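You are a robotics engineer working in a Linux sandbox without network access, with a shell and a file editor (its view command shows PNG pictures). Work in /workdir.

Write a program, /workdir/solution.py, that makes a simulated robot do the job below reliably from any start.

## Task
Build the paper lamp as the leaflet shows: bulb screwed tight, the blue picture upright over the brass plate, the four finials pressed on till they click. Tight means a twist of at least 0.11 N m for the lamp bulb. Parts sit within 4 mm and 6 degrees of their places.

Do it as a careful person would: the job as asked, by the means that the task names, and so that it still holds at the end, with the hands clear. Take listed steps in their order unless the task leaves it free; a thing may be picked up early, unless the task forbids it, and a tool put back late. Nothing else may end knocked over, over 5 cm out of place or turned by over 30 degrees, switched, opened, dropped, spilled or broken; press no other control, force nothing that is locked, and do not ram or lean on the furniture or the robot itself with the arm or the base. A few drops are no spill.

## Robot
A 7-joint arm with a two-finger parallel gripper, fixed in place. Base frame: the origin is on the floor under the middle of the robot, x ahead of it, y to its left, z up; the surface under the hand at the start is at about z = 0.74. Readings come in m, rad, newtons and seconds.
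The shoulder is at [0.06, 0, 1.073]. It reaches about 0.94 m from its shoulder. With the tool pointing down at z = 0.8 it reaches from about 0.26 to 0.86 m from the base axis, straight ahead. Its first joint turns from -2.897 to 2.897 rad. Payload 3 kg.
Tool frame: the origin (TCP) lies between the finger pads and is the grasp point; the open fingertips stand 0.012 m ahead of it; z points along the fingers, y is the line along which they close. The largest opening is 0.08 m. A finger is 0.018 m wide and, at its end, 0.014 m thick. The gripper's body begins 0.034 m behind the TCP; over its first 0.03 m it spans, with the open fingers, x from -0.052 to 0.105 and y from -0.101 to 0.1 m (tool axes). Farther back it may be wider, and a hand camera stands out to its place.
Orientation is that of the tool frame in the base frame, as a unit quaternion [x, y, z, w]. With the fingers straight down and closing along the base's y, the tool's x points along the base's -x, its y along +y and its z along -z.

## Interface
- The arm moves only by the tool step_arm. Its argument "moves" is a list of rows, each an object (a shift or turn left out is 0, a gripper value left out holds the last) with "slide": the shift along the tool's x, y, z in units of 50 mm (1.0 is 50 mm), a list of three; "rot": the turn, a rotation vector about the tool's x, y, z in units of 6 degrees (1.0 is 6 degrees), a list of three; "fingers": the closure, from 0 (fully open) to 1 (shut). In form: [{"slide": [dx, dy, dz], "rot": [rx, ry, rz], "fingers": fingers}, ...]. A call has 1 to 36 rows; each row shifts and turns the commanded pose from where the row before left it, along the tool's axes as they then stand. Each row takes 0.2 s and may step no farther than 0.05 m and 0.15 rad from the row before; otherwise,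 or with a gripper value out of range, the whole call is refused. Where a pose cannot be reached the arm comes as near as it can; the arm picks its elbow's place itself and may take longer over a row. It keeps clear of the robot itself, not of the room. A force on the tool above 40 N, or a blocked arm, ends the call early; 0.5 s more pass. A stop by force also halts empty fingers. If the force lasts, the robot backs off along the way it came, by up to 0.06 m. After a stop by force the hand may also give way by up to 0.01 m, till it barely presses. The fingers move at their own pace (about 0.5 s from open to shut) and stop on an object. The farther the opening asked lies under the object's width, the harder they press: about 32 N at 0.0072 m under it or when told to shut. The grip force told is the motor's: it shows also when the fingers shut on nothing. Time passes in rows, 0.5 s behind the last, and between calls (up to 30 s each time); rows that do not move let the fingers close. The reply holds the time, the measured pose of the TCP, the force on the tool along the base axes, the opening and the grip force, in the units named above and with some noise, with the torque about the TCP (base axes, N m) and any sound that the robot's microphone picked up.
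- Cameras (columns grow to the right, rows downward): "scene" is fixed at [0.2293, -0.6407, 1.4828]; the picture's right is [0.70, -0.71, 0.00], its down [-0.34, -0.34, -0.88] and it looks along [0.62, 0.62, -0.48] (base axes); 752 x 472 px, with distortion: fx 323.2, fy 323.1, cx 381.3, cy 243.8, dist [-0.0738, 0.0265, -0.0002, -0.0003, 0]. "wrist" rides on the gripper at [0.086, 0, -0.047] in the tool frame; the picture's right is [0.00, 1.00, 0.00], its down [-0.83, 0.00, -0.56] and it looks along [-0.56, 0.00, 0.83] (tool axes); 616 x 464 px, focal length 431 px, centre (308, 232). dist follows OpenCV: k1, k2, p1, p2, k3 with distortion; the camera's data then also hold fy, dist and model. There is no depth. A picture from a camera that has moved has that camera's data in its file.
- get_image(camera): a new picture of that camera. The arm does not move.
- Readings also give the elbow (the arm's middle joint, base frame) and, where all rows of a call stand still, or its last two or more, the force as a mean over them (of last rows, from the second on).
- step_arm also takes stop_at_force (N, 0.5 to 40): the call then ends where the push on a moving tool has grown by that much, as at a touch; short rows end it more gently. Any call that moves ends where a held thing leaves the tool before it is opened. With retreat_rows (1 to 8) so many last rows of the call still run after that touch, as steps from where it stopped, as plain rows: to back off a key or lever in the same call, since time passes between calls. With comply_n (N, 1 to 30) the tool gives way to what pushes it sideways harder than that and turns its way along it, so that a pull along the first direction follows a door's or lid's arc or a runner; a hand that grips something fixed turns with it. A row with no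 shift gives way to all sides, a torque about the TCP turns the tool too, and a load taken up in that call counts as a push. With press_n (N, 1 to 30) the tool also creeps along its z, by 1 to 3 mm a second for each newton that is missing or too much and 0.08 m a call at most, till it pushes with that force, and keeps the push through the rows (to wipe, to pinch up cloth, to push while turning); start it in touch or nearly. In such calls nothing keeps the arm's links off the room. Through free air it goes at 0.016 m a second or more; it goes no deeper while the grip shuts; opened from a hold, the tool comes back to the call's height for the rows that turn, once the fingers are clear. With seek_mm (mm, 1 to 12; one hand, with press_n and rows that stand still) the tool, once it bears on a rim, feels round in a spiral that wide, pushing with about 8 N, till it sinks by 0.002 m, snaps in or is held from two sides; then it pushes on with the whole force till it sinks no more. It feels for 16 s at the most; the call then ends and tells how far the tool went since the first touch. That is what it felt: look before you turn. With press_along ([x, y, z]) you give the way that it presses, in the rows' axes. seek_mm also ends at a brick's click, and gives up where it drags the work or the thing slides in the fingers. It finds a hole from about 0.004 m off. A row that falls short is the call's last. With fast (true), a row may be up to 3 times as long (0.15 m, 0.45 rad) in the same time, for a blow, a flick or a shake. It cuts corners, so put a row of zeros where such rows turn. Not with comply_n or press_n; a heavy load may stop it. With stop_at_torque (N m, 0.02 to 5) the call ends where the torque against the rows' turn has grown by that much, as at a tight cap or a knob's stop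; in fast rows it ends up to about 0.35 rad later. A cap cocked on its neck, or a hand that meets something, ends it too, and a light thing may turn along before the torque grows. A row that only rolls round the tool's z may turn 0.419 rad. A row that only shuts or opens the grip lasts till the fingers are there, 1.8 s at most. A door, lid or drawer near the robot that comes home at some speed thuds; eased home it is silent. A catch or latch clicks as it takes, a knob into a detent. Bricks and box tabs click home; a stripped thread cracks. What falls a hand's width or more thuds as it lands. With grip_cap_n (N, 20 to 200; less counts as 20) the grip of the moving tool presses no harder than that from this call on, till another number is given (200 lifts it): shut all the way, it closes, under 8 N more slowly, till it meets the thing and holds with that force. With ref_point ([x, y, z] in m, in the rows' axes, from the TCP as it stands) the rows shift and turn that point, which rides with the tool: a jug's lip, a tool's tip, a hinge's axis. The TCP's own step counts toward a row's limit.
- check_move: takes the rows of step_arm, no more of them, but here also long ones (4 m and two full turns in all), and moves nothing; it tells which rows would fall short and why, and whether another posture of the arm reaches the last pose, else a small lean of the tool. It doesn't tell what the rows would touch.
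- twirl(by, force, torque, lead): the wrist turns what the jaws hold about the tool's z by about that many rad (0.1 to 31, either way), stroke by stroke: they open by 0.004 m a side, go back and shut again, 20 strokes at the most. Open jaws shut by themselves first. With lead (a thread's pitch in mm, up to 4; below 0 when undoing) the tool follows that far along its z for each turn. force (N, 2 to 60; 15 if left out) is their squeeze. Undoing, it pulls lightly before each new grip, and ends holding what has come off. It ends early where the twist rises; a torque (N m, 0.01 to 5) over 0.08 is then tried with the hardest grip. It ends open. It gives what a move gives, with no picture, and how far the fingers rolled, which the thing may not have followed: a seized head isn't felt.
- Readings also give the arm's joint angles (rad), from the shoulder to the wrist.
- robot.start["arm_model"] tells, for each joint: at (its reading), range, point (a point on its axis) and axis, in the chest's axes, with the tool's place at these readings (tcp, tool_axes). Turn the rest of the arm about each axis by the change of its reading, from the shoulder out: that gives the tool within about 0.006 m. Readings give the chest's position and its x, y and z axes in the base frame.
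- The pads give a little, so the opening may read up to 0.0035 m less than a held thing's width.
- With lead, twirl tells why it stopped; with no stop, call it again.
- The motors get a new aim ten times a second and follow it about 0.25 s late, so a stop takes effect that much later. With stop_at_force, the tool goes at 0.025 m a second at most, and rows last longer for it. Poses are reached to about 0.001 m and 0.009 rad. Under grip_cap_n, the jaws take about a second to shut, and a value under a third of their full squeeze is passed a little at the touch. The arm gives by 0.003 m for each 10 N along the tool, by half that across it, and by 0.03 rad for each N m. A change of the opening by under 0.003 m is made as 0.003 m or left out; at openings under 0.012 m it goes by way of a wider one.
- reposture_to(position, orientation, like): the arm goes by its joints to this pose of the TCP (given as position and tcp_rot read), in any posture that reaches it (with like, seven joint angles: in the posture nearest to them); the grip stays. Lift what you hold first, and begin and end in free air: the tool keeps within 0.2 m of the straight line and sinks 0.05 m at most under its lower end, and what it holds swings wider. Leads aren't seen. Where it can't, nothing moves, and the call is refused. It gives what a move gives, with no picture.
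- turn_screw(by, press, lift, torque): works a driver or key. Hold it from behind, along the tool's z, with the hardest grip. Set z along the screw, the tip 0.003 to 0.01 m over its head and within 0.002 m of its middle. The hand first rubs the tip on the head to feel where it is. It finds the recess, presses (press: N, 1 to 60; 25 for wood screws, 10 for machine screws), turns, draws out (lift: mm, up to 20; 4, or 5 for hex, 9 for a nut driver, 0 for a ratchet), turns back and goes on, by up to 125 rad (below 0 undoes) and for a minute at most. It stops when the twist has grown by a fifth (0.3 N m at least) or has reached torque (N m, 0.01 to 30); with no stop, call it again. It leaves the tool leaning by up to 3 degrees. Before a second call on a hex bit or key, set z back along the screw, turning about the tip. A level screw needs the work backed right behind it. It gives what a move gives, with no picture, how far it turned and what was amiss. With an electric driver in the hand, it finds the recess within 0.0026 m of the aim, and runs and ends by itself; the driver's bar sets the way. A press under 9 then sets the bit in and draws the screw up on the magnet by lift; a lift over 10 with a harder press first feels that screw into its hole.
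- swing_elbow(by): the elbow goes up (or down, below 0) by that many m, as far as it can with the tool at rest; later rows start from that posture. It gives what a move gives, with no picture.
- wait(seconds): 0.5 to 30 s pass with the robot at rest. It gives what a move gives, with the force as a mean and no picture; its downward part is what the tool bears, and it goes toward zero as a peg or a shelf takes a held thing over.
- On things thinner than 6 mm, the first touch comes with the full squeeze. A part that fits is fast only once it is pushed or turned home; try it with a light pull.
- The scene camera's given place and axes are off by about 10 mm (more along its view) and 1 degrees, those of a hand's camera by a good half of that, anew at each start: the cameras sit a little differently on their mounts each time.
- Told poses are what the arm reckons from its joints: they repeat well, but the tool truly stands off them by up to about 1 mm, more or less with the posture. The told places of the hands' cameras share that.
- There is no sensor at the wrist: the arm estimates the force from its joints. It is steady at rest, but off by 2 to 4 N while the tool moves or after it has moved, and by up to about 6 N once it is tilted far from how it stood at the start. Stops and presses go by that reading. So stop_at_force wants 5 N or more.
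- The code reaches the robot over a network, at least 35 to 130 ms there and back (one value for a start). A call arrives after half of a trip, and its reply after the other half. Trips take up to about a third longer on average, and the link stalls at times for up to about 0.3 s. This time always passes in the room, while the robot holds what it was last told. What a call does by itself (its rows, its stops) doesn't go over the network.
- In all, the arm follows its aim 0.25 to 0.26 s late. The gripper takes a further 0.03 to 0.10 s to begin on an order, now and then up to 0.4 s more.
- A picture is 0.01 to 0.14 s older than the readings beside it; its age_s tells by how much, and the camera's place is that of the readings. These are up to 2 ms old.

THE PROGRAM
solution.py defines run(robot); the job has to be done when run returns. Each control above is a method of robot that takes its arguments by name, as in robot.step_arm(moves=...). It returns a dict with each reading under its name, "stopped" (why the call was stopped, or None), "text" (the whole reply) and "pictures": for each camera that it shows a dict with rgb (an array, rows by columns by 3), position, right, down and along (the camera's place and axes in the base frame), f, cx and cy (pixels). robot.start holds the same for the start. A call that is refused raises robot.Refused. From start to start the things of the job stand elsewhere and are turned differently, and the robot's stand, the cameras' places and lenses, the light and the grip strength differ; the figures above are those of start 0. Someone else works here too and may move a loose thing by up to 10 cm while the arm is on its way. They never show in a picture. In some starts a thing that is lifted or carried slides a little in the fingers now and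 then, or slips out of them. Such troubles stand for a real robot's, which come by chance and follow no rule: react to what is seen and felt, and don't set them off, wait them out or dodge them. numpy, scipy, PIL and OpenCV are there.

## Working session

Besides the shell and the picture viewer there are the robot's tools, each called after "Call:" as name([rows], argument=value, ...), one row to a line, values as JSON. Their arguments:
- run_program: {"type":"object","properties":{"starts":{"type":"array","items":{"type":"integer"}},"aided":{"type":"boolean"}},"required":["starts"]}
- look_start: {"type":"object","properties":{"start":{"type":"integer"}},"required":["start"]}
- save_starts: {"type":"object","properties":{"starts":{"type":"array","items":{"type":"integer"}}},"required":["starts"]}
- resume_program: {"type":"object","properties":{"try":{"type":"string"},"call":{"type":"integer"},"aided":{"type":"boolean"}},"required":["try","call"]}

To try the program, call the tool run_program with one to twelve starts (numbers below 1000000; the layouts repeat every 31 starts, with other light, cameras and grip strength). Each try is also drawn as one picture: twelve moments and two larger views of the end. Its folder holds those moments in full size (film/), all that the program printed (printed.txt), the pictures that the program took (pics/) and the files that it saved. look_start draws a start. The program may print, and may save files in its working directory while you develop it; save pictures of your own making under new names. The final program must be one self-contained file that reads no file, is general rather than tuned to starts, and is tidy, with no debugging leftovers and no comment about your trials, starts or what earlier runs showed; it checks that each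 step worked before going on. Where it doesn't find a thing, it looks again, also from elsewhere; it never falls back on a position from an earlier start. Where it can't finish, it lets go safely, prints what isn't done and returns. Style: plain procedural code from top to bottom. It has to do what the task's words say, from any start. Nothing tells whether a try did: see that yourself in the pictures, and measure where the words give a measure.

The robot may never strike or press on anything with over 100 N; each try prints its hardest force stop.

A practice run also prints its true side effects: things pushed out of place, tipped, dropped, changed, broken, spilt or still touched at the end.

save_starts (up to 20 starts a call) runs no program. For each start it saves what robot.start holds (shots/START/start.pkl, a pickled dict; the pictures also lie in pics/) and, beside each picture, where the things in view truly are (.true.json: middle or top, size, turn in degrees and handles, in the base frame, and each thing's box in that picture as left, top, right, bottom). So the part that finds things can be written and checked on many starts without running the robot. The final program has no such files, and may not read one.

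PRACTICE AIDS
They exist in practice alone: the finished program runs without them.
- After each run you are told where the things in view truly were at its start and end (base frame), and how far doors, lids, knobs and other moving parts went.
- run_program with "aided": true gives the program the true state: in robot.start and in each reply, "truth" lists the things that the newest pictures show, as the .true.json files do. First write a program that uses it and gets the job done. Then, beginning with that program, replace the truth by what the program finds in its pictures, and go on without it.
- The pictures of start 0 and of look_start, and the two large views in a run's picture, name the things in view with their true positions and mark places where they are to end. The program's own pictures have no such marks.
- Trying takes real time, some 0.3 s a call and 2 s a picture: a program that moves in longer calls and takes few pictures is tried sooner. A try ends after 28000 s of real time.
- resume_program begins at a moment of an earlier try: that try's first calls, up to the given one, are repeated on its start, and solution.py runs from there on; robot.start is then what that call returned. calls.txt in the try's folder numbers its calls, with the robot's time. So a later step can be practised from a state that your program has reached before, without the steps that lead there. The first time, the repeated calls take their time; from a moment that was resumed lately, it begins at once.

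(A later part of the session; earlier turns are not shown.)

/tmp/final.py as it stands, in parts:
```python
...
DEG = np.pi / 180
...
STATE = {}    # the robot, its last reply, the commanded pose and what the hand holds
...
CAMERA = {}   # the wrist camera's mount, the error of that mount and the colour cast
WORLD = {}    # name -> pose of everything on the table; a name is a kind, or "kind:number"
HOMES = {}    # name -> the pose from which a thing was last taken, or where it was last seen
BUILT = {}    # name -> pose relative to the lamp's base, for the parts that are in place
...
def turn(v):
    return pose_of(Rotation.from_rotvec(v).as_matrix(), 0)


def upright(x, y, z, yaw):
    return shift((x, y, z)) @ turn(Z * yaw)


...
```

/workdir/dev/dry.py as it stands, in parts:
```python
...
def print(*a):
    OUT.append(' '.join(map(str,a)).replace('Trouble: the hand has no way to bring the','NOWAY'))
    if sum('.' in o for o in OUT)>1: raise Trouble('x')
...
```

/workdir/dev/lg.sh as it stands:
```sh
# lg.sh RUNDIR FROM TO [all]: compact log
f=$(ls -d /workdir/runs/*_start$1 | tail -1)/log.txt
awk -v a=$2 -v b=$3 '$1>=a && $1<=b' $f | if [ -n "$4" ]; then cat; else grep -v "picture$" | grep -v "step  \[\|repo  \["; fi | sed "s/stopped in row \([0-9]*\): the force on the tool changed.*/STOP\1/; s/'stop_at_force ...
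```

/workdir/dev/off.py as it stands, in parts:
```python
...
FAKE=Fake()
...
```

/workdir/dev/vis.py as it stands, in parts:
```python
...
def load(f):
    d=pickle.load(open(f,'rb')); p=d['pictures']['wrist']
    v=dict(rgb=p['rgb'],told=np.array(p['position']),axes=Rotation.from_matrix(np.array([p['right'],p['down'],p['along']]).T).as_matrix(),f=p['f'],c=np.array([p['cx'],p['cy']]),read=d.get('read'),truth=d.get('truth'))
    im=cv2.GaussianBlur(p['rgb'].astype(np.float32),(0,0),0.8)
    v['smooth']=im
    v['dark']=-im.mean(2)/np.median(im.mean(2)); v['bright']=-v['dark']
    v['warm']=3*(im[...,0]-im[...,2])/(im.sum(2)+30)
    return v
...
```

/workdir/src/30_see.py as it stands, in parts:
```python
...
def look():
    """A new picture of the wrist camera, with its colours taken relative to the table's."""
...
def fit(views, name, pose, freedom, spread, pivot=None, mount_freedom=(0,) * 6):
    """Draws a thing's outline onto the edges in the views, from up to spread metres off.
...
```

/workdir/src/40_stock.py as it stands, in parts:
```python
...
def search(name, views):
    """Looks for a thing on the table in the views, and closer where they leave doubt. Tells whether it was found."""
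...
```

Call:
resume_program(try="055_start548", call=648, aided=true)

```text
start 548: the program crashed; ended at 2585 s after 1078 calls; force stops 0; side effects: an cap3 is still touched; picture: runs/057_start548/film.png
truly, at the start (base frame, m): paper lamp base middle [0.83, -0.027, 0.767], turned -102.0 degrees; lamp post middle [0.8, 0.415, 0.847], turned 0.0 degrees; lamp post middle [0.8, 0.365, 0.847], turned -90.0 degrees; lamp post middle [0.8, 0.315, 0.847], turned 90.0 degrees; lamp post middle [0.8, 0.265, 0.847], turned 180.0 degrees; white lattice panel middle [0.813, -0.22, 0.825], turned -90.0 degrees; white lattice panel middle [0.763, -0.22, 0.825], turned -90.0 degrees; white lattice panel middle [0.717, -0.22, 0.825], turned -90.0 degrees; blue picture panel middle [0.663, -0.22, 0.825], turned -90.0 degrees; lamp top frame middle [0.629, 0.412, 0.769], turned 158.0 degrees; lamp bulb middle [0.926, -0.18, 0.755], turned -22.0 degrees; brass finial middle [0.851, 0.12, 0.749], turned 57.0 degrees; brass finial middle [0.761, 0.157, 0.749], turned -9.0 degrees; brass finial middle [0.567, 0.241, 0.749], turned -114.0 degrees; brass finial middle [0.598, -0.187, 0.749], turned -174.0 degrees
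truly, at the end (base frame, m): paper lamp base middle [0.721, -0.028, 0.767], turned -102.0 degrees; lamp post middle [0.65, -0.074, 0.857], turned -13.0 degrees; lamp post middle [0.676, 0.043, 0.857], turned -102.0 degrees; lamp post middle [0.768, -0.1, 0.857], turned 78.0 degrees; lamp post middle [0.793, 0.018, 0.857], turned 168.0 degrees; white lattice panel middle [0.709, -0.087, 0.853], turned -12.0 degrees; white lattice panel middle [0.734, 0.031, 0.853], turned 168.0 degrees; white lattice panel middle [0.78, -0.041, 0.853], turned 78.0 degrees; blue picture panel middle [0.663, -0.016, 0.853], turned -102.0 degrees; lamp top frame middle [0.722, -0.028, 0.963], turned 78.0 degrees; brass finial middle [0.634, 0.272, 0.749], turned -134.0 degrees; brass finial middle [0.562, 0.361, 0.749], turned -136.0 degrees; brass finial middle [0.794, 0.013, 1.011], turned -37.0 degrees; brass finial middle [0.793, 0.018, 0.962], turned -57.0 degrees; paper lamp leaflet middle [1.042, 0.1, 0.873], turned -89.0 degrees
1406 Trouble: the finial has shifted in the fingers.
1475 Trouble: the finial is not where it should be.
1686 Trouble: the finial has shifted in the fingers.
1982 Trouble: the finial does not go into its seat.
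2300 Trouble: the finial does not go into its seat.
2585 Trouble: the finial does not go into its seat.
Traceback (most recent call last):
  File "solution.py", line 1811, in run
    for i,seats in enumerate(pegs): persist(mount_finial,seats,sum(pegs[i+1:],[]))
                                    ~~~~~~~^^^^^^^^^^^^^^^^^^^^^^^^^^^^^^^^^^^^^^^
  File "solution.py", line 1670, in persist
    raise Trouble("the trouble does not pass")
<run_path>.Trouble: the trouble does not pass
```

```bash
cd /workdir; cp keep/final_046.py solution.py; bash dev/lg.sh 548 1100 1720 | grep -v "saf: 8\|follow base\|follow frame" | sed 's/ F .*STOP/ STOP/; s/, (0[^]]*\] change/..] ch/' | cut -c1-200 | awk '/saf: 5/{n++; if(n>3) next} !/saf: 5/{n=0} {print}' | head -90
```

```text
1142.6 load finial:3 [(0.79, 49)..] ch [-0.01 0.03 0.02] [-0
1147.0 #580 step {saf: 5} [797.1 16.7 986. ] STOP5
1153.2 #586 step {saf: 5} [794.6 14.8 976.8] STOP18
1161.9 #592 step {saf: 5} [799. 17.5 985.1] STOP6
1244.6 enter False 22.8
1244.6 #660 step {saf: 15} [ 799.2 12.9 1004.8] F [-1. -0. -2.] g 16.0 
1248.6 load finial:3 [(0.69, 43)..] ch [-0. -0.08 9.47] [0. 0
1252.5 #668 step {saf: 5} [795.9 16.3 976.5] STOP20
1257.2 enter True 5.2
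1257.2 #669 step {saf: 6} [795.8 16.5 976.5] STOP7
1259.2 #670 step {saf: 9} [796. 16.2 976.5] STOP8
1261.5 #671 step {saf: 13} [796.1 16.3 975.7] STOP14
1264.9 lower rest 4.4
1264.9 #672 step {saf: 14} [795.9 16.4 975.2] STOP13
1268.3 #673 step {saf: 20} [796.7 16.1 971.6] STOP18
1275.1 {'finial:0': (array([747.08, 158.59, 749. ]), np.float64(6.178841615181949e-15)), 'finial:1': (array([645.95, 259.98, 749. ]), np.float64(-1.3176238803666074e-13))
1275.1 TAKE finial:2 at [575.68 255.67 749. ] lean 0 skew 0 w 34
1286.8 follow finial:2 True [(0.91, 171)] e-t [ 1.54 -1.22 0. ] dyaw -13.5 tilt 90.0 true 91
1288.0 #682 step {saf: 10} [569.8 242.8 753.9] F [0. 0. 1.] g 34.0 
1301.4 load finial:2 [(0.72, 105)..] ch [-0.18 0.07 0.01] [-0
1305.8 #695 step {saf: 5} [678. 46.6 961.1] F [-0. -5. 0.] g 17.0 
1310.0 enter True 1.0
1312.7 TAKE finial:2 at [678.19 41.93 947.23] lean 0 skew 0 w 34
1322.7 follow finial:2 True [(0.54, 116)] e-t [ 2.05 -1.09 0.22] dyaw 178.3 tilt 0.0 true 0
1323.9 #706 step {saf: 10} [678.9 42. 963.8] F [1. 1. 1.] g 34.0 
1334.3 #712 step {saf: 6} [563.7 362.1 768.9] F [1. 1. 1.] g 17.0 
1336.2 #713 step {saf: 6} [563.7 361.7 756.4] STOP16
1339.9 lower rest -0.3
1355.7 follow finial:2 True [(0.85, 119)] e-t [ 2.53 -1.07 1. ] dyaw -134.2 tilt 0.0 true 0
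1355.7 search finial:2 True [(0.85, 119), (0.63, 202), (0.63, 202)] [563.53 359.93 740. ]
1355.7 {'finial:0': (array([747.08, 158.59, 749. ]), np.float64(6.178841615181949e-15)), 'finial:1': (array([645.95, 259.98, 749. ]), np.float64(-1.3176238803666074e-13))
1383.9 follow finial:0 True [(0.99, 296)] 
1383.9 follow finial:1 True [(0.95, 263)] 
1383.9 follow finial:2 True [(0.83, 242)] 
1383.9 {'finial:0': (array([747.11, 158.51, 749. ]), np.float64(9.169752160346626e-15)), 'finial:1': (array([646.85, 260.11, 749. ]), np.float64(-1.5873732210417246e-13))
1383.9 TAKE finial:2 at [563.21 360.05 740. ] lean 0 skew 0 w 34
1392.7 follow finial:2 True [(0.75, 164)] e-t [ 4.06 -0.87 1. ] dyaw -135.1 tilt 0.0 true 0
1393.9 #751 step {saf: 10} [565. 360.4 756. ] F [-0. 0. 2.] g 34.0 
1405.5 load finial:2 [(0.15, 5)..] ch [0. 0. 0.] [0. 0. 0.] e-t
1405.5 PRINT Trouble: the finial has shifted in the fingers.
1416.3 #762 step {saf: 6} [562.9 111.8 767.9] F [0. 0. 1.] g 17.3 
1417.9 #763 step {saf: 6} [562.9 111.7 755.9] STOP15
1421.7 lower rest -0.1
1436.0 follow finial:2 True [(0.84, 118)] e-t [ 1.47 -0.48 1. ] dyaw 45.5 tilt 0.0 true 0
1436.0 search finial:2 True [(0.84, 118), (0.63, 203), (0.63, 203)] [566.47 109.52 740. ]
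1463.8 follow finial:0 True [(0.98, 333)] 
1463.8 follow finial:1 True [(0.97, 373)] 
1463.8 follow finial:2 True [(0.87, 216)] 
1463.8 TAKE finial:2 at [566.73 109.5 740. ] lean 0 skew 0 w 34
1474.7 follow finial:2 False [(0.0, 0)] e-t [ 41.73 -68.5 1. ] dyaw 44.2 tilt 0.0 true 0
1474.7 PRINT Trouble: the finial is not where it should be.
1502.7 follow finial:0 True [(0.99, 336)] 
1502.7 follow finial:1 True [(0.98, 202)] 
1509.9 follow finial:2 False [(0.0, 0)] e-t [ 41.73 -68.5 1. ] dyaw 44.2 tilt 0.0 true 0
1515.5 follow finial:2 True [(0.85, 119)] e-t [ 1.19 -0.81 1. ] dyaw 124.9 tilt 0.0 true 0
1515.5 search finial:2 True [(0.85, 119), (0.83, 290), (0.83, 290)] [526.19 177.19 740. ]
1515.5 TAKE finial:0 at [747.22 158.64 749.01] lean 0 skew 15 w 34
1532.0 follow finial:0 True [(0.91, 170)] e-t [ 2.9 -1.67 0. ] dyaw 9.2 tilt 90.0 true 91
1533.2 #836 step {saf: 10} [763.3 155.3 753.5] F [0. 0. 2.] g 34.3 
1538.4 PUT DOWN [555.47 84.59 749. ]
1546.4 #842 step {saf: 6} [563.8 71.2 765.6] F [-0. -0. 2.] g 16.8 
1548.1 #843 step {saf: 6} [563.5 71.2 753.7] STOP17
1552.1 lower rest 0.0
1556.0 follow finial:0 True [(0.85, 166)] e-t [ 1.74 -1.18 -0. ] dyaw -99.6 tilt 90.0 true 90
1556.0 TAKE finial:2 at [526.19 177.19 740. ] lean 0 skew 0 w 34
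1568.0 follow finial:2 True [(0.65, 140)] e-t [ 2.75 -0.6 1. ] dyaw 127.1 tilt 0.0 true 0
1569.3 #855 step {saf: 10} [528. 177.4 756.2] F [ 0. -1. 0.] g 33.8 
1582.7 load finial:2 [(0.31, 11)..] ch [0.01 0.07 6.1 ] [-0. -0
1586.6 #867 step {saf: 5} [795.5 17.1 989.8] STOP5
1593.0 #873 step {saf: 5} [793.6 17.5 993.5] STOP5
1599.2 #879 step {saf: 5} [796.8 17.7 989.8] STOP11
1680.5 enter False 33.7
1680.5 #947 step {saf: 15} [ 795.7 13.5 1010.2] F [ 0. 0. -1.] g 17.0 
1685.8 load finial:2 [(0.2, 10)..] ch [ 0. 0. -0.] [0. 0. 0.
1685.8 PRINT Trouble: the finial has shifted in the fingers.
1698.8 #956 step {saf: 6} [642.7 162.3 774.1] F [0. 0. 2.] g 17.0 
1700.6 #957 step {saf: 6} [643.1 162.6 756.3] F [-2. 0. 6.] g 17.0 
1705.3 lower rest -6.0
```

```bash
cd /workdir; sed -n 12,30p dev/off.py | cut -c1-200; cat > dev/swing.py <<'E'
exec(open('/workdir/dev/off.py').read())
import re,json,os
from PIL import Image
def restore(f):
    d=pickle.load(open(f,'rb')); st=d['state']
    for D,k in((WORLD,'WORLD'),(BUILT,'BUILT'),(CAMERA,'CAMERA'),(HOMES,'HOMES')): D.clear(); D.update(st.get(k,{}))
    return d,st
def mk(d,load):
    FAKE.d=d; STATE.update(robot=FAKE,reply=d['read'],load=load,width=0,clicks=0,attempt=0); return look()
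def swung(view):
    name,held=view['load']; tool=view['tool']
    level=upright(*tool[:3,3],np.arctan2(-tool[0,1],tool[1,1]))
    r=[]
    for a in(0,-75,-50,-25,25,50,75):
        fr=(0.0005,0.0003,0.002,0.002,0.0005,0.0005) if a==0 else (0.002,0.0003,0.002,0.002,0.15,0.0005)
        p,s,l=fit([view],name,tool@turn(Y*a*DEG)@held,fr,0.004,level)
        r.append((s,l,np.arccos(min(1,p[2,2]))/DEG))
    return np.array(r)
def samples():
    for f in sorted(glob.glob('/workdir/runs/0[2-5]*_start*/log.txt')):
        if int(f.split('/')[3][:3])<29 or '057_' in f: continue
        L=open(f).read().split('\n')
        for i,l in enumerate(L):
            if re.search(r' load finial',l):
                m=re.search(r'#(\d+) picture',L[i-1])
                p=os.path.dirname(f)+'/v%03d.pkl'%int(m.group(1)) if m else ''
                if os.path.exists(p): yield p
if __name__=='__main__':
    np.set_printoptions(precision=2)
    for n in('700','790','881','970','1322'):
        d,st=restore('/workdir/runs/056_start548/v572.pkl')
        j=json.load(open(f'/workdir/runs/055_start548/pics/{n}_wrist.json')); j['rgb']=np.array(Image.open(f'/workdir/runs/055_start548/pics/{n}_wrist.png').convert('RGB')); d['pictures']={'wrist':j}
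        r=swung(mk(d,st['load'])); print(n,r[0,:2],r[1:][(r[1:,0]*r[1:,1]).argmax()])
    out=[]
    for p in samples():
        d,st=restore(p)
        if not st['load']: continue
        v=mk(d,st['load']); r=swung(v); b=r[1:][r[1:,2]>12]
        b=b[(b[:,0]*b[:,1]).argmax()] if len(b) else np.zeros(3)
        out.append((p,v['tool'][2,2]<-0.9,*r[0,:2],*b))
    pickle.dump(out,open('/tmp/sw.pk','wb'))
    for top in(True,False):
        o=sorted((x for x in out if x[1]==top),key=lambda x:-x[4]*x[5]/max(x[2]*x[3],1)); print(top,len(o))
        for x in o[:6]: print('  ',x[0][14:],np.array(x[2:]))
E
time python3 dev/swing.py
```

```text
def draw(v,things,sc=2,crop=None):
    im=cv2.resize(np.ascontiguousarray(v['rgb'][:,:,::-1]),None,fx=sc,fy=sc,interpolation=cv2.INTER_CUBIC)
    for n,p in things:
        P,N,C,L=outline(v,with_parts(n,p))
        if not len(P): continue
        px=project(v,P); o,s=find_edges(v,px,N,C,2.5)
        for q,a,b in zip(px,o,s): cv2.circle(im,tuple(int(a) for a in np.round(((q+0.5)*sc-0.5)*4)),4,(0,255,0) if b*ramp(abs(a),2,1)>0.5 else (0,0,255),-1,cv2.LINE_AA,2)
    if crop is not None:
        c=(project(v,crop[0])*sc).astype(int); h=crop[1]; im=cv2.copyMakeBorder(im,h,h,h,h,0); c=np.clip(c,0,np.array(im.shape[1::-1])-2*h); im=im[c[1]:c[1]+2*h,c[0]:c[0]+2*h]
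    return im
def tile(ims,cols,out='/tmp/m1.png'):
    ims=list(ims)
    while len(ims)%cols: ims.append(ims[0]*0)
    cv2.imwrite(out,np.vstack([np.hstack(ims[i:i+cols]) for i in range(0,len(ims),cols)]))
700 [ 0.75 56.38] [ 0.71 52.13 25.96]
790 [ 0.44 25.96] [ 0.61 50.72 41.18]
881 [ 0.59 41.57] [ 0.58 51.48 24.85]
970 [ 0.55 39.12] [ 0.53 44.04 41.44]
1322 [ 0.62 43.61] [ 0.55 55.63 18.65]
True 36
   032_start468/v379.pkl [ 0.84 44.62  0.79 56.03 16.09]
   030_start355/v385.pkl [ 0.74 49.61  0.74 55.17 15.22]
   029_start314/v381.pkl [ 1.   44.35  0.88 55.23 14.55]
   029_start316/v396.pkl [ 0.9  44.1   0.94 45.42 16.91]
   031_start423/v376.pkl [ 0.83 59.    0.87 57.14 20.04]
   030_start358/v473.pkl [ 0.84 56.56  0.75 62.9  53.34]
False 288
   030_start357/v434.pkl [  0.5   51.01   0.66 134.33  44.41]
   033_start484/v357.pkl [  0.59  64.71   0.74 138.41  23.91]
   032_start469/v334.pkl [  0.52  58.61   0.65 122.92  22.93]
   056_start545/v380.pkl [ 0.5  43.62  0.75 73.23 13.59]
   035_start496/v382.pkl [ 0.56 56.13  0.73 96.1  32.95]
   029_start331/v485.pkl [ 0.37 54.8   0.5  89.79 30.38]
real	0m40.891s
user	0m38.586s
sys	0m1.078s
```

```bash
cd /workdir && md5sum solution.py keep/final_046.py && cat src/*.py > /tmp/cand.py && wc -l /tmp/cand.py solution.py && diff keep/final_046.py /tmp/cand.py
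```

```text
1b98b0334316d0e637c6ed8d20e38209  solution.py
1b98b0334316d0e637c6ed8d20e38209  keep/final_046.py
  1721 /tmp/cand.py
  1699 solution.py
  3420 total
740c740
<     """Fits a thing that rests at about this place, in each of the turns that its plan leaves open."""
---
>     """Fits a thing that rests at about this place, in each turn that its plan leaves open; a finial may also stand."""
743,744c743,745
<     return max((fit(views, name, place @ turn(Z * angle * DEG) @ rest, freedom, spread, shift(place[:3, 3]))
<                 for angle in turns), key=lambda result: result[2])
---
>     poses = [place @ turn(Z * angle * DEG) @ rest for angle in turns] + [place] * (name in FINIALS)
>     fits = [fit(views, name, pose, freedom, spread, shift(place[:3, 3])) for pose in poses]
>     return max(fits, key=lambda result: result[2])
1167c1168
<     doubts = [min(5 * np.linalg.norm(way), 0.08) for way in slides] + [0.15]
---
>     doubts = [min(5 * np.linalg.norm(way), 0.08) for way in slides] + [0.15 + 40 / (fits[-1][2] + 1)]
1312c1313
<     if not check_load(view) and kind == "finial" and on_table(name, HOMES[name]) and STATE["attempt"] < 3:
---
>     if not check_load(view) and kind == "finial" and STATE["attempt"] < 3:
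1329a1331,1345
> def stand_aside():
>     """Stands the finial in the hand on the table, where it topples if it has swung. Tells whether there was a way."""
>     name = STATE["load"][0]
>     goals = open_places(name)
>     costs = rate_puts([tool_for(goal) for goal in goals], STATE["open"], 0, ())[1]
>     if np.isinf(costs.min()):
>         return False
>     goal = goals[costs.argmin()]
>     hover_over(goal, 0)
>     lower(goal)
>     let_go(goal)
>     search(name, [view for side in (135, 225) for view in look_at(goal[:3, 3], side * DEG, 62 * DEG, 0.27)])
>     return True
> 
> 
1331c1347
<     """Returns the load to where it was taken from."""
---
>     """Returns the load to where it was taken from; a finial that was upright rather goes on the table."""
1334c1350,1353
<     if on_table(name, home):
---
>     if name in FINIALS and home[2, 2] > 0.9:
>         if not stand_aside():
>             park(invert(WORLD["base"]) @ shift(-Z * LOOSE) @ home)
>     elif on_table(name, home):
1336,1337d1354
<     elif kind_of(name) == "finial":
<         park(invert(WORLD["base"]) @ shift(-Z * LOOSE) @ home)
1421,1425c1438,1441
< def better_places(name, wanted, site):
<     """Poses for a lying thing in the most open places, and the cost of taking it there by one of the wanted grips."""
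<     kind, skip = kind_of(name), (name, *foresee(site))
<     others = [other for other in WORLD if other not in (name, "table")]
<     places = STATE["ground"] + Z * (TABLE + GRIPS[kind][1] / 2)
---
> def open_places(name):
>     """Level poses, turned every way, at the places on the table that leave most room for a small thing and the hand."""
>     width, others = GRIPS[kind_of(name)][1], [other for other in WORLD if other not in (name, "table")]
>     places = STATE["ground"] + Z * (TABLE + width / 2)
1430,1431c1446,1453
<     places = spread_out(places, np.where(free > 0.02 + GRIPS[kind][1], np.maximum(lacks, 0).sum(0), np.inf), 0.08, 5)
<     goals = np.array([goal @ RESTS[kind][3] for place in places for goal in spun(upright(*place[:2], TABLE, 0), 12)])
---
>     places = spread_out(places, np.where(free > 0.02 + width, np.maximum(lacks, 0).sum(0), np.inf), 0.08, 5)
>     return np.array([pose for place in places for pose in spun(upright(*place[:2], TABLE, 0), 12)])
> 
> 
> def better_places(name, wanted, site):
>     """Poses for a lying thing in the most open places, and the cost of taking it there by one of the wanted grips."""
>     kind, skip = kind_of(name), (name, *foresee(site))
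>     goals = open_places(name) @ RESTS[kind][3]
```

```bash
cd /workdir && cat src/00_head.py src/60_job.py
```

```text
"""Builds the paper lamp: bulb, four posts, three lattice panels, the picture, the top frame, four finials.

Every pose is a 4 x 4 matrix in the robot's base frame; lengths are in metres and angles in radians.
"""
from contextlib import suppress

import cv2
import numpy as np
from scipy import ndimage
from scipy.spatial.transform import Rotation

X, Y, Z = np.eye(3)
DEG = np.pi / 180
QUARTER = np.pi / 2
TABLE = 0.74
POSTS, PANELS, FINIALS = ([f"{kind}:{index}" for index in range(4)] for kind in ("post", "panel", "finial"))
PARTS = ["bulb", *POSTS, *PANELS, "frame", *FINIALS]

STATE = {}    # the robot, its last reply, the commanded pose and what the hand holds
ARM = {}      # the arm's joint axes and limits
CAMERA = {}   # the wrist camera's mount, the error of that mount and the colour cast
WORLD = {}    # name -> pose of everything on the table; a name is a kind, or "kind:number"
HOMES = {}    # name -> the pose from which a thing was last taken, or where it was last seen
BUILT = {}    # name -> pose relative to the lamp's base, for the parts that are in place
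MISSES = []   # the tool poses at which a grip has failed
DICE = np.random.default_rng(0)     # varies the plan when a step is tried again


class Trouble(Exception):
    """A step did not come off; it may be tried again after a new look."""


class NoWay(Trouble):
    """The arm cannot get to a pose without meeting something."""


# ---------------------------------------------------------------- poses

def unit(v):
    return v / np.maximum(np.linalg.norm(v, axis=-1, keepdims=True), 1e-12)


def pose_of(rotation, place):
    pose = np.eye(4)
    pose[:3, :3], pose[:3, 3] = rotation, place
    return pose


def shift(v):
    return pose_of(np.eye(3), v)


def turn(v):
    return pose_of(Rotation.from_rotvec(v).as_matrix(), 0)


def upright(x, y, z, yaw):
    return shift((x, y, z)) @ turn(Z * yaw)


def invert(pose):
    return pose_of(pose[:3, :3].T, -pose[:3, :3].T @ pose[:3, 3])


def apply(pose, points):
    return np.asarray(points) @ pose[:3, :3].T + pose[:3, 3]


def yaw_of(pose):
    return np.arctan2(pose[1, 0], pose[0, 0])


def heading(yaw):
    return np.array([np.cos(yaw), np.sin(yaw), 0])


def wrap(angle, period=2 * np.pi):
    return (angle + period / 2) % period - period / 2


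def apart(a, b):
    return np.linalg.norm(a[:3, 3] - b[:3, 3])


def angle_between(a, b):
    return Rotation.from_matrix(a[:3, :3].T @ b[:3, :3]).magnitude()


def from_above(place, yaw, pitch=0.0):
    """Fingers down and the camera behind them as seen along yaw; pitch swings the fingers ahead."""
    return upright(*place, yaw) @ turn(Y * (np.pi - pitch))


def kind_of(name):
    return name.split(":")[0]


# ---------------------------------------------------------------- the kit

def solid(colour, profile, sides=32, stretch=(1, 1), at=(0, 0)):
    """A body with a regular section round z, from its profile of (height, radius) in millimetres."""
    angles = (np.arange(sides + 1) + 0.5) * 2 * np.pi / sides
    ring = np.stack([np.cos(angles), np.sin(angles)], 1) * stretch / np.cos(np.pi / sides)
    return colour, np.array([[(*(radius * point + at), height) for point in ring] for height, radius in profile]) / 1000


def cuboid(colour, half_x, half_y, low, high, at=(0, 0)):
    return solid(colour, [(low, 0), (low, 1), (high, 1), (high, 0)], 4, (half_x, half_y), at)


CORNERS = np.array([(-1, -1), (1, -1), (1, 1), (-1, 1)])
GLOBE = [(47 - 19 * np.cos(angle), 19 * np.sin(angle)) for angle in np.linspace(62, 180, 11) * DEG]

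# The base, the racks and the block have their origin on top, a post where its shoulder rests, the others
# at their bottom. The brass plate and the face of a panel look along -y; a post's grooves open to +x and +y.
SOLIDS = {
    "base": [cuboid("dark", 80, 80, -30, 0), solid("white", [(0, 16.2), (21, 16.2), (21, 0)]),
             *(cuboid("black", 6.4, 6.4, -0.1, 0, 60 * corner) for corner in CORNERS)],
    "post": [cuboid("dark", 10, 10, 0, 160), solid("wood", [(160, 4), (178, 4), (183, 1.75), (183, 0)]),
             cuboid("wood", 6, 6, -16, 0)],
    "panel": [cuboid("wood", 54, 2.5, 0, 158)],
    "frame": [solid("dark", [(6, 46), (0, 46), (0, 75), (12, 75), (12, 46), (6, 46)], 4), cuboid("dark", 72, 7, 46, 58),
              cuboid("dark", 6, 6, 12, 46, (58, 0)), cuboid("dark", 6, 6, 12, 46, (-58, 0))],
    "finial": [solid("brass", [(0, 0), (0, 9), (13.5, 9), (16.5, 6.3), (21.5, 8.7), (26, 7.7), (30.5, 3), (33.5, 0)])],
    "bulb": [solid("white", [(19, 9), *GLOBE]), solid("steel", [(0, 0), (0, 6), (2, 8.3), (19, 8.3)])],
    "post rack": [cuboid("wood", 22.5, 100, -24, 0)],
    "panel rack": [cuboid("wood", 67.5, 95, -28, 0)],
    "block": [cuboid("wood", 25, 25, -24, 0)],
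    "leaflet": [cuboid("white", 211, 2, 0, 300)],
    "table": [cuboid("table", 2000, 2000, -200, 0)],
    "unseen": [cuboid("table", 500, 1000, 0, 265)],     # stands for all things until they have been seen
    "lamp": [cuboid("table", 92, 92, 0, 265)],          # stands for the finished lamp when planning ahead
}
SHAPES = {kind: [((grid.max((0, 1)) + grid.min((0, 1))) / 2, np.ptp(grid, axis=(0, 1)) / 2) for _, grid in solids]
          for kind, solids in SOLIDS.items()}
SLOTS = (-0.075, -0.025, 0.025, 0.075)
CARRIES = {"base": BUILT, "post rack": {name: shift((0, y, 0)) for name, y in zip(POSTS, SLOTS)},
           "panel rack": {name: shift((0, y, -0.022)) for name, y in zip(PANELS, SLOTS)}}

# The hand without its fingers, as boxes (centre, half sizes): body (two), flange, knob, cable, plug, camera and stalk.
HAND = [((0, 0, -0.052), (0.021, 0.102, 0.018)), ((0, 0, -0.085), (0.03, 0.098, 0.017)),
        ((0, 0, -0.16), (0.046, 0.032, 0.06)), ((0, -0.06, -0.125), (0.027, 0.03, 0.025)),
        ((0, 0.066, -0.11), (0.012, 0.03, 0.012)), ((-0.04, 0, -0.067), (0.013, 0.018, 0.023)),
        ((0.092, 0, -0.057), (0.019, 0.017, 0.02)), ((0.055, 0, -0.075), (0.03, 0.007, 0.02))]
# The last two links as balls (centre, radius), from the middle of the wrist:
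# y is the axis of joint 6, z that of joint 5 or 7.
FOREARM = np.array([(0, 30, 0, 54), (0, 80, 0, 52), (0, 88, -40, 46), (0, 88, -80, 42), (0, 78, -125, 40),
                    (0, 50, -175, 48), (0, 0, -220, 62), (0, 0, -275, 62), (0, 0, -330, 62)]) / 1000
WRIST = np.array([(0, 0, 0, 50), (-44, 0, 0, 50), (-88, 0, -37, 47), (-88, 0, 0, 47), (-88, 0, 40, 47),
                  (-88, 0, 80, 47)]) / 1000


def with_parts(name, pose):
    """The poses of a thing and of the parts that it carries, by name."""
    return {name: pose, **{part: pose @ seat for part, seat in CARRIES.get(name, {}).items()}}


def forget(name):
    """Takes a thing, and what it carries, off the table as it is known."""
    if name in WORLD:
        HOMES[name] = WORLD[name]
    for part in with_parts(name, np.eye(4)):
        WORLD.pop(part, None)


def finger_shape(width):
    return [box for side in (1, -1) for box in (((0, side * (width / 2 + 0.007), 0), (0.009, 0.007, 0.012)),
                                                ((0, side * (width / 2 + 0.012), -0.023), (0.0105, 0.012, 0.011)))]




# ---------------------------------------------------------------- making room

def spread_out(places, costs, spacing, count):
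    """The cheapest of some places, no two of them closer than spacing."""
    chosen = []
    while len(chosen) < count and np.isfinite(costs).any():
        chosen.append(places[costs.argmin()])
        costs = np.where(np.linalg.norm(places - chosen[-1], axis=1) < spacing, np.inf, costs)
    return chosen


def loose_small():
    return [name for name in ("bulb", *FINIALS) if name in WORLD and name not in BUILT]


def foresee(site):
    """Puts a stand-in for the finished lamp at a site, or (None) takes it away. Returns the things that it replaces."""
    WORLD.pop("lamp", None)
    if site is None:
        return ()
    WORLD["lamp"] = site @ shift(-Z * 0.033)
    return "base", "frame", "bulb", *POSTS, *PANELS


def awkwardness(name, site=None):
    """The cost of the best grip on a lying thing: as things stand, or beside the finished lamp at a site."""
    skip = (name, *foresee(site))
    costs = [rate_takes(WORLD[name] @ grips, width, skip)[1].min() for grips, width in shifting_grips(name)]
    foresee(None)
    return min(cost + 0.4 * rank for rank, cost in enumerate(costs))


def lamp_site():
    """The pose nearest to the base's at which the arm reaches all round the lamp, and past it to the finials."""
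    base = WORLD["base"]
    centres = np.vstack([base[:3, 3], STATE["ground"] + Z * base[2, 3]])
    slab = centres[:, None] + np.mgrid[-0.08:0.081:0.02, -0.08:0.081:0.02, -0.025:0].reshape(3, -1).T @ base[:3, :3].T
    radius, moved = np.linalg.norm(centres[:, :2], axis=1), np.linalg.norm(centres - centres[0], axis=1)
    lacks = [radius - 0.73, 0.5 - radius, 0.225 - np.linalg.norm(centres - WORLD["frame"][:3, 3], axis=1),
             0.135 - distances(centres + Z * 0.1, POSTS + PANELS), 0.21 - distances(centres + Z * 0.18, ["leaflet"]),
             centres[:, 0].min() + 0.04 * (moved > 0) - centres[:, 0]]
    blocked = (moved > 0) & (distances(slab, ["post rack", "panel rack", "block", "frame"]).min(1) < 0.012)
    crowded = sum(distances(slab, [name]).min(1) < 0.012 for name in loose_small())
    costs = 10 * np.maximum(lacks, 0).sum(0) + moved + (moved > 0) * (0.02 + 0.05 * crowded) + blocked
    costs[costs >= costs.min() + 0.35] = np.inf
    sites = [pose_of(base[:3, :3], centre) for centre in spread_out(centres, costs, 0.035, 20)]
    hemmed_in = [name for name in at_hand(FINIALS) if np.isinf(awkwardness(name))]
    return next((site for site in sites if all(np.isfinite(awkwardness(name, site)) for name in hemmed_in)), sites[0])


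def open_places(name):
    """Level poses, turned every way, at the places on the table that leave most room for a small thing and the hand."""
    width, others = GRIPS[kind_of(name)][1], [other for other in WORLD if other not in (name, "table")]
    places = STATE["ground"] + Z * (TABLE + width / 2)
    free, radius = distances(places, others), np.linalg.norm(places[:, :2], axis=1)
    hand, forearm = places + Z * 0.08, places * (0.8, 0.8, 1) + Z * 0.25
    lacks = [2 * (0.06 - free), 0.12 - distances(hand, others), 0.1 - distances(forearm, others),
             0.4 - radius, radius - 0.68]
    places = spread_out(places, np.where(free > 0.02 + width, np.maximum(lacks, 0).sum(0), np.inf), 0.08, 5)
    return np.array([pose for place in places for pose in spun(upright(*place[:2], TABLE, 0), 12)])


def better_places(name, wanted, site):
    """Poses for a lying thing in the most open places, and the cost of taking it there by one of the wanted grips."""
    kind, skip = kind_of(name), (name, *foresee(site))
    goals = open_places(name) @ RESTS[kind][3]
    costs = np.min([rate_takes(goals @ grip, open_width(name), skip)[1] for grip in wanted], 0)
    foresee(None)
    room = gaps(*boxes_of(SHAPES[kind], goals), (name, "table")).min(1)
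    return goals, np.where(room > 0.005, np.minimum(costs, 5), np.inf)


def drag_bulb(width=0.048):
    """Draws the bulb over the table by the fingertips, turning about its globe, to where a sure grip has room."""
    def dragged(x, y, yaw, pitch):
        return middle @ upright(x, y, 0, yaw) @ turn(tool[:3, 1] * pitch) @ invert(middle)

    pose, middle, grips = WORLD["bulb"], shift(middle_of("bulb")[:3, 3]), tip_grips(width)
    joints, costs = rate_takes(pose @ grips, width, ["bulb"])
    if np.isinf(costs.min()):
        raise Trouble("the hand cannot get at the bulb")
    grip, before, tool = grips[costs.argmin()], joints[costs.argmin(), 0], pose @ grips[costs.argmin()]
    drags = DICE.uniform(-1, 1, (4000, 4)) * (0.08, 0.08, 0.7, 0.6)
    ends = np.array([dragged(*drag[:3], 0) @ pose for drag in drags])
    paths = [[dragged(*drag * part) @ tool for part in (0.15, 0.4, 0.7, 1)] for drag in drags]
    costs = rate_paths([[*path, path[-1] @ shift(-Z * 0.06)] for path in paths], width, ["bulb"])[1]
    costs[gaps(*boxes_of(SHAPES["bulb"], ends), ["bulb", "table"]).min(1) < 0.005] = np.inf
    costs += 20 * np.linalg.norm(ends[:, :2, 3], axis=1)
    nearest = costs.argsort()[:12]
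    for index in nearest:
        WORLD["bulb"] = ends[index]
        costs[index] += min(awkwardness("bulb"), 4)
    WORLD["bulb"], best = pose, nearest[costs[nearest].argmin()]
    if np.isinf(costs[best]):
        raise Trouble("the hand has no room to drag the bulb")
    take("bulb", grip, width, before, anyhow=True, lift=0)
    slide(STATE["aim"] @ invert(tool) @ paths[best][-1], 0.006, stop_at_force=12)
    let_go(ends[best])
    expect("bulb", [look()], 0.012)


def shift_aside(name, wanted, site=None):
    """Lays a thing where a wanted grip can take it, now or beside the lamp at a site. Tells whether it could."""
    if name == "bulb" and np.isinf(awkwardness(name)):
        drag_bulb()
    goals, costs = better_places(name, wanted, site)
    for grips, width in shifting_grips(name):
        grips = np.array(grips)[np.argsort(rate_takes(WORLD[name] @ grips, width, [name])[1])[:8]]
        cost, grip, joints, index = best_transfer(name, grips, width, goals, 0, costs)
        if np.isfinite(cost):
            take(name, grip, width, joints, anyhow=True)
            put_down(goals[index])
            return True
    return False


def clear_site(site):
    """Moves the small things that are where the base is to go, or that the hand could not get at beside the lamp."""
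    for name in loose_small():
        offset = apply(invert(site), middle_of(name)[:3, 3])[:2]
        covered = apart(site, WORLD["base"]) > 0.004 and np.abs(offset).max() < 0.115
        if covered or name != "bulb" and awkwardness(name, site) > 1.8:
            shift_aside(name, sorted(grips_for(name), key=lambda grip: (WORLD[name] @ grip)[2, 2])[:6], site)


def make_room():
    site = lamp_site()
    clear_site(site)
    if apart(site, WORLD["base"]) > 0.004:
        cost, grip, joints, _ = best_transfer("base", grips_for("base"), open_width("base"), [site], 0)
        if np.isinf(cost):
            raise Trouble("the hand cannot get at the base")
        take("base", grip, open_width("base"), joints)
        put_down(site)
        clear_site(WORLD["base"])


# ---------------------------------------------------------------- building

def at_hand(names):
    names = [name for name in names if name in WORLD and name not in BUILT]
    if not names:
        raise Trouble("a part is not to be seen")
    return names


def fetch(names, seats):
    """Takes the handiest of some parts for the handiest of some seats. Returns the seat; None if there is no way."""
    goals = [WORLD["base"] @ seat for seat in seats]
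    plans = [(*best_transfer(name, grips_for(name), open_width(name), goals, DEPTHS[kind_of(name)]), name)
             for name in at_hand(names)]
    cost, grip, joints, index, name = min(plans, key=lambda plan: plan[0])
    if np.isfinite(cost):
        take(name, grip, open_width(name), joints)
        if name in PANELS and STATE["attempt"] < 2:
            check_hold()
        return seats[index]


def seat_cost(name, grip, seats):
    tools = [WORLD["base"] @ seat @ grip for seat in seats]
    return rate_puts(tools, open_width(name), DEPTHS[kind_of(name)], [name])[1].min()


def lay_ready(names, seats):
    """Lays one of some lying things so that it can be taken by a grip that serves a seat. Tells whether it could."""
    for name in lying(names):
        rest = RESTS[kind_of(name)][3]
        wanted = [grip for grip in grips_for(name)
                  if (rest @ grip)[2, 2] < -0.6 and np.isfinite(seat_cost(name, grip, seats))]
        if wanted and shift_aside(name, wanted):
            return True
    return False


def fetch_anyhow(names, seats):
    """Like fetch; but where no grip serves as things lie, one of them is first laid ready."""
    seat = fetch(names, seats)
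    return fetch(names, seats) if seat is None and lay_ready(names, seats) else seat


def mount(names, seats):
    seat = fetch_anyhow(names, seats)
    if seat is None:
        raise Trouble(f"the hand has no way to bring the {kind_of(names[0])} to its seat")
    put_in(seat)


def mount_bulb():
    """The empty base is first set where the whole lamp can be built."""
    make_room()
    mount(["bulb"], spun(shift(Z * 0.01), 18))


def stand_up(name):
    """Stands a fallen post in its rack again, if the hand can get at it."""
    slot = invert(WORLD["base"]) @ WORLD["post rack"] @ shift(Y * SLOTS[POSTS.index(name)])
    seat = fetch_anyhow([name], spun(slot, 4))
    if seat is not None:
        HOMES[name] = WORLD["base"] @ seat
        put_back()


def mount_post(seat):
    """Only a post that stands in the rack, with its grooves known, goes into the base."""
    fallen = lying(POSTS)
    for name in fallen:
        stand_up(name)
    standing = at_hand([name for name in POSTS if name not in lying(POSTS)])
    if fallen or STATE["attempt"]:
        find_grooves(standing)
    mount(standing, [seat])


def mount_finial(seats, other_seats):
    """A finial lies, so the hand comes to its peg from the side; where it cannot, it regrips on another peg."""
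    for count in range(3):
        parked = [name for name in at_hand(FINIALS) if not on_table(name, WORLD[name])]
        if count == 0 and STATE["attempt"] in (2, 4) and not parked:      # lasting trouble may pass with a new lie
            lay_ready(FINIALS, seats + other_seats)
        seat = fetch(parked or FINIALS, seats)
        if seat is not None:
            return put_in(seat)
        seat = fetch(FINIALS, other_seats) if other_seats and not parked else None
        if seat is not None:
            park(seat)
        elif not lay_ready(FINIALS, seats + other_seats):
            break
    raise Trouble("the hand has no way to bring the finial to its peg")


def tighten_bulb():
    def above(yaw):
        return from_above(apply(WORLD["bulb"], Z * 0.047), yaw)

    yaws = np.arange(12) * 30 * DEG
    index, joints = best_path([take_path(above(yaw)) for yaw in yaws], 0, open_width("bulb"), ["bulb"])
    fingers(open_width("bulb"))
    travel(take_path(above(yaws[index]))[0], joints[0])
    expect("base", [look()])
    start = above(yaws[index])
    slide(start, 0.005, stop_at_force=10)
    for _ in range(4):
        tight = STATE["tight"] = "rose to the torque" in call("twirl", by=25, force=15, torque=0.2, lead=3)["text"]
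        if tight:
            break
    STATE["aim"] = measured()
    sunk = start[2, 3] - measured()[2, 3]
    BUILT["bulb"] = shift(Z * 0.001) if tight else shift(-Z * sunk) @ BUILT["bulb"]
    WORLD.update(with_parts("base", WORLD["base"]))
    fingers(0.06)
    nudge(Z * 0.07)
    if not tight:
        raise Trouble("the bulb does not get tight")


def far_first(seats):
    return sorted(seats, key=lambda seat: -np.linalg.norm((WORLD["base"] @ seat)[:2, 3]))


def spun(seat, count):
    return [seat @ turn(Z * 2 * np.pi * index / count) for index in range(count)]


def recover():
    """Puts back what the hand holds, and looks for the loose things again."""
    if STATE["load"]:
        put_back()
    if "picture" in STATE:
        look_again()


def persist(step, *arguments):
    """Does a step; after trouble it recovers and tries again."""
    for attempt in range(6):
        STATE["attempt"] = attempt
        try:
            if attempt:
                recover()
            return step(*arguments)
        except Trouble as trouble:
            print(f"Trouble: {trouble}.")
    raise Trouble("the trouble does not pass")


def stand_clear():
    """Puts back what the hand holds, or else sets it on whatever is below, and raises the hand."""
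    with suppress(Trouble):
        if STATE["load"]:
            put_back()
    with suppress(Trouble):
        if STATE["load"]:
            nudge(-Z * 0.5, 0.005, stop_at_force=6)
            let_go(measured() @ STATE["load"][1])
    with suppress(Trouble):
        nudge(Z * 0.05, stop_at_force=10)


def build():
    persist(take_stock)
    persist(mount_bulb)
    persist(tighten_bulb)
    corners = [turn(Z * side * QUARTER) @ shift((-0.06, -0.06, 0)) for side in range(4)]
    sides = [turn(Z * side * QUARTER) @ shift((0, -0.06, 0)) for side in range(4)]
    for seat in far_first(corners):
        persist(mount_post, seat)
    lattices = [name for name in PANELS if name != STATE["picture"]]
    for seat in far_first(sides[1:]):
        persist(mount, lattices, [seat])
    persist(mount, [STATE["picture"]], sides[:1])
    persist(mount, ["frame"], spun(shift(Z * 0.16), 2))
    sideways = [from_above(Z * 0.013, 0, pitch) for pitch in (QUARTER, -QUARTER)]
    pegs = sorted((spun(shift(Z * 0.172) @ corner, 16) for corner in far_first(corners)),
                  key=lambda seats: -min(seat_cost("finial", grip, seats) for grip in sideways))
    for index, seats in enumerate(pegs):
        persist(mount_finial, seats, sum(pegs[index + 1:], []))


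def run(robot):
    STATE.update(robot=robot, reply=robot.start, load=None, clicks=0, tight=False, attempt=0)
    STATE["aim"] = measured()
    load_arm(robot.start)
    CAMERA.update(mount=invert(measured()) @ camera_pose(robot.start["pictures"]["wrist"]), error=np.eye(4))
    WORLD["table"] = shift(Z * TABLE)
    try:
        build()
        missing = inspect(["frame", *FINIALS])
    except Trouble:
        stand_clear()
        missing = [name for name in PARTS if name not in BUILT]
    undone = [f"the {name.replace(':', ' ')} is not in place" for name in missing]
    if not STATE["tight"]:
        undone.append("the bulb is not tight")
    print(f"Not done: {'; '.join(undone)}." if undone else "The lamp is built.")
```

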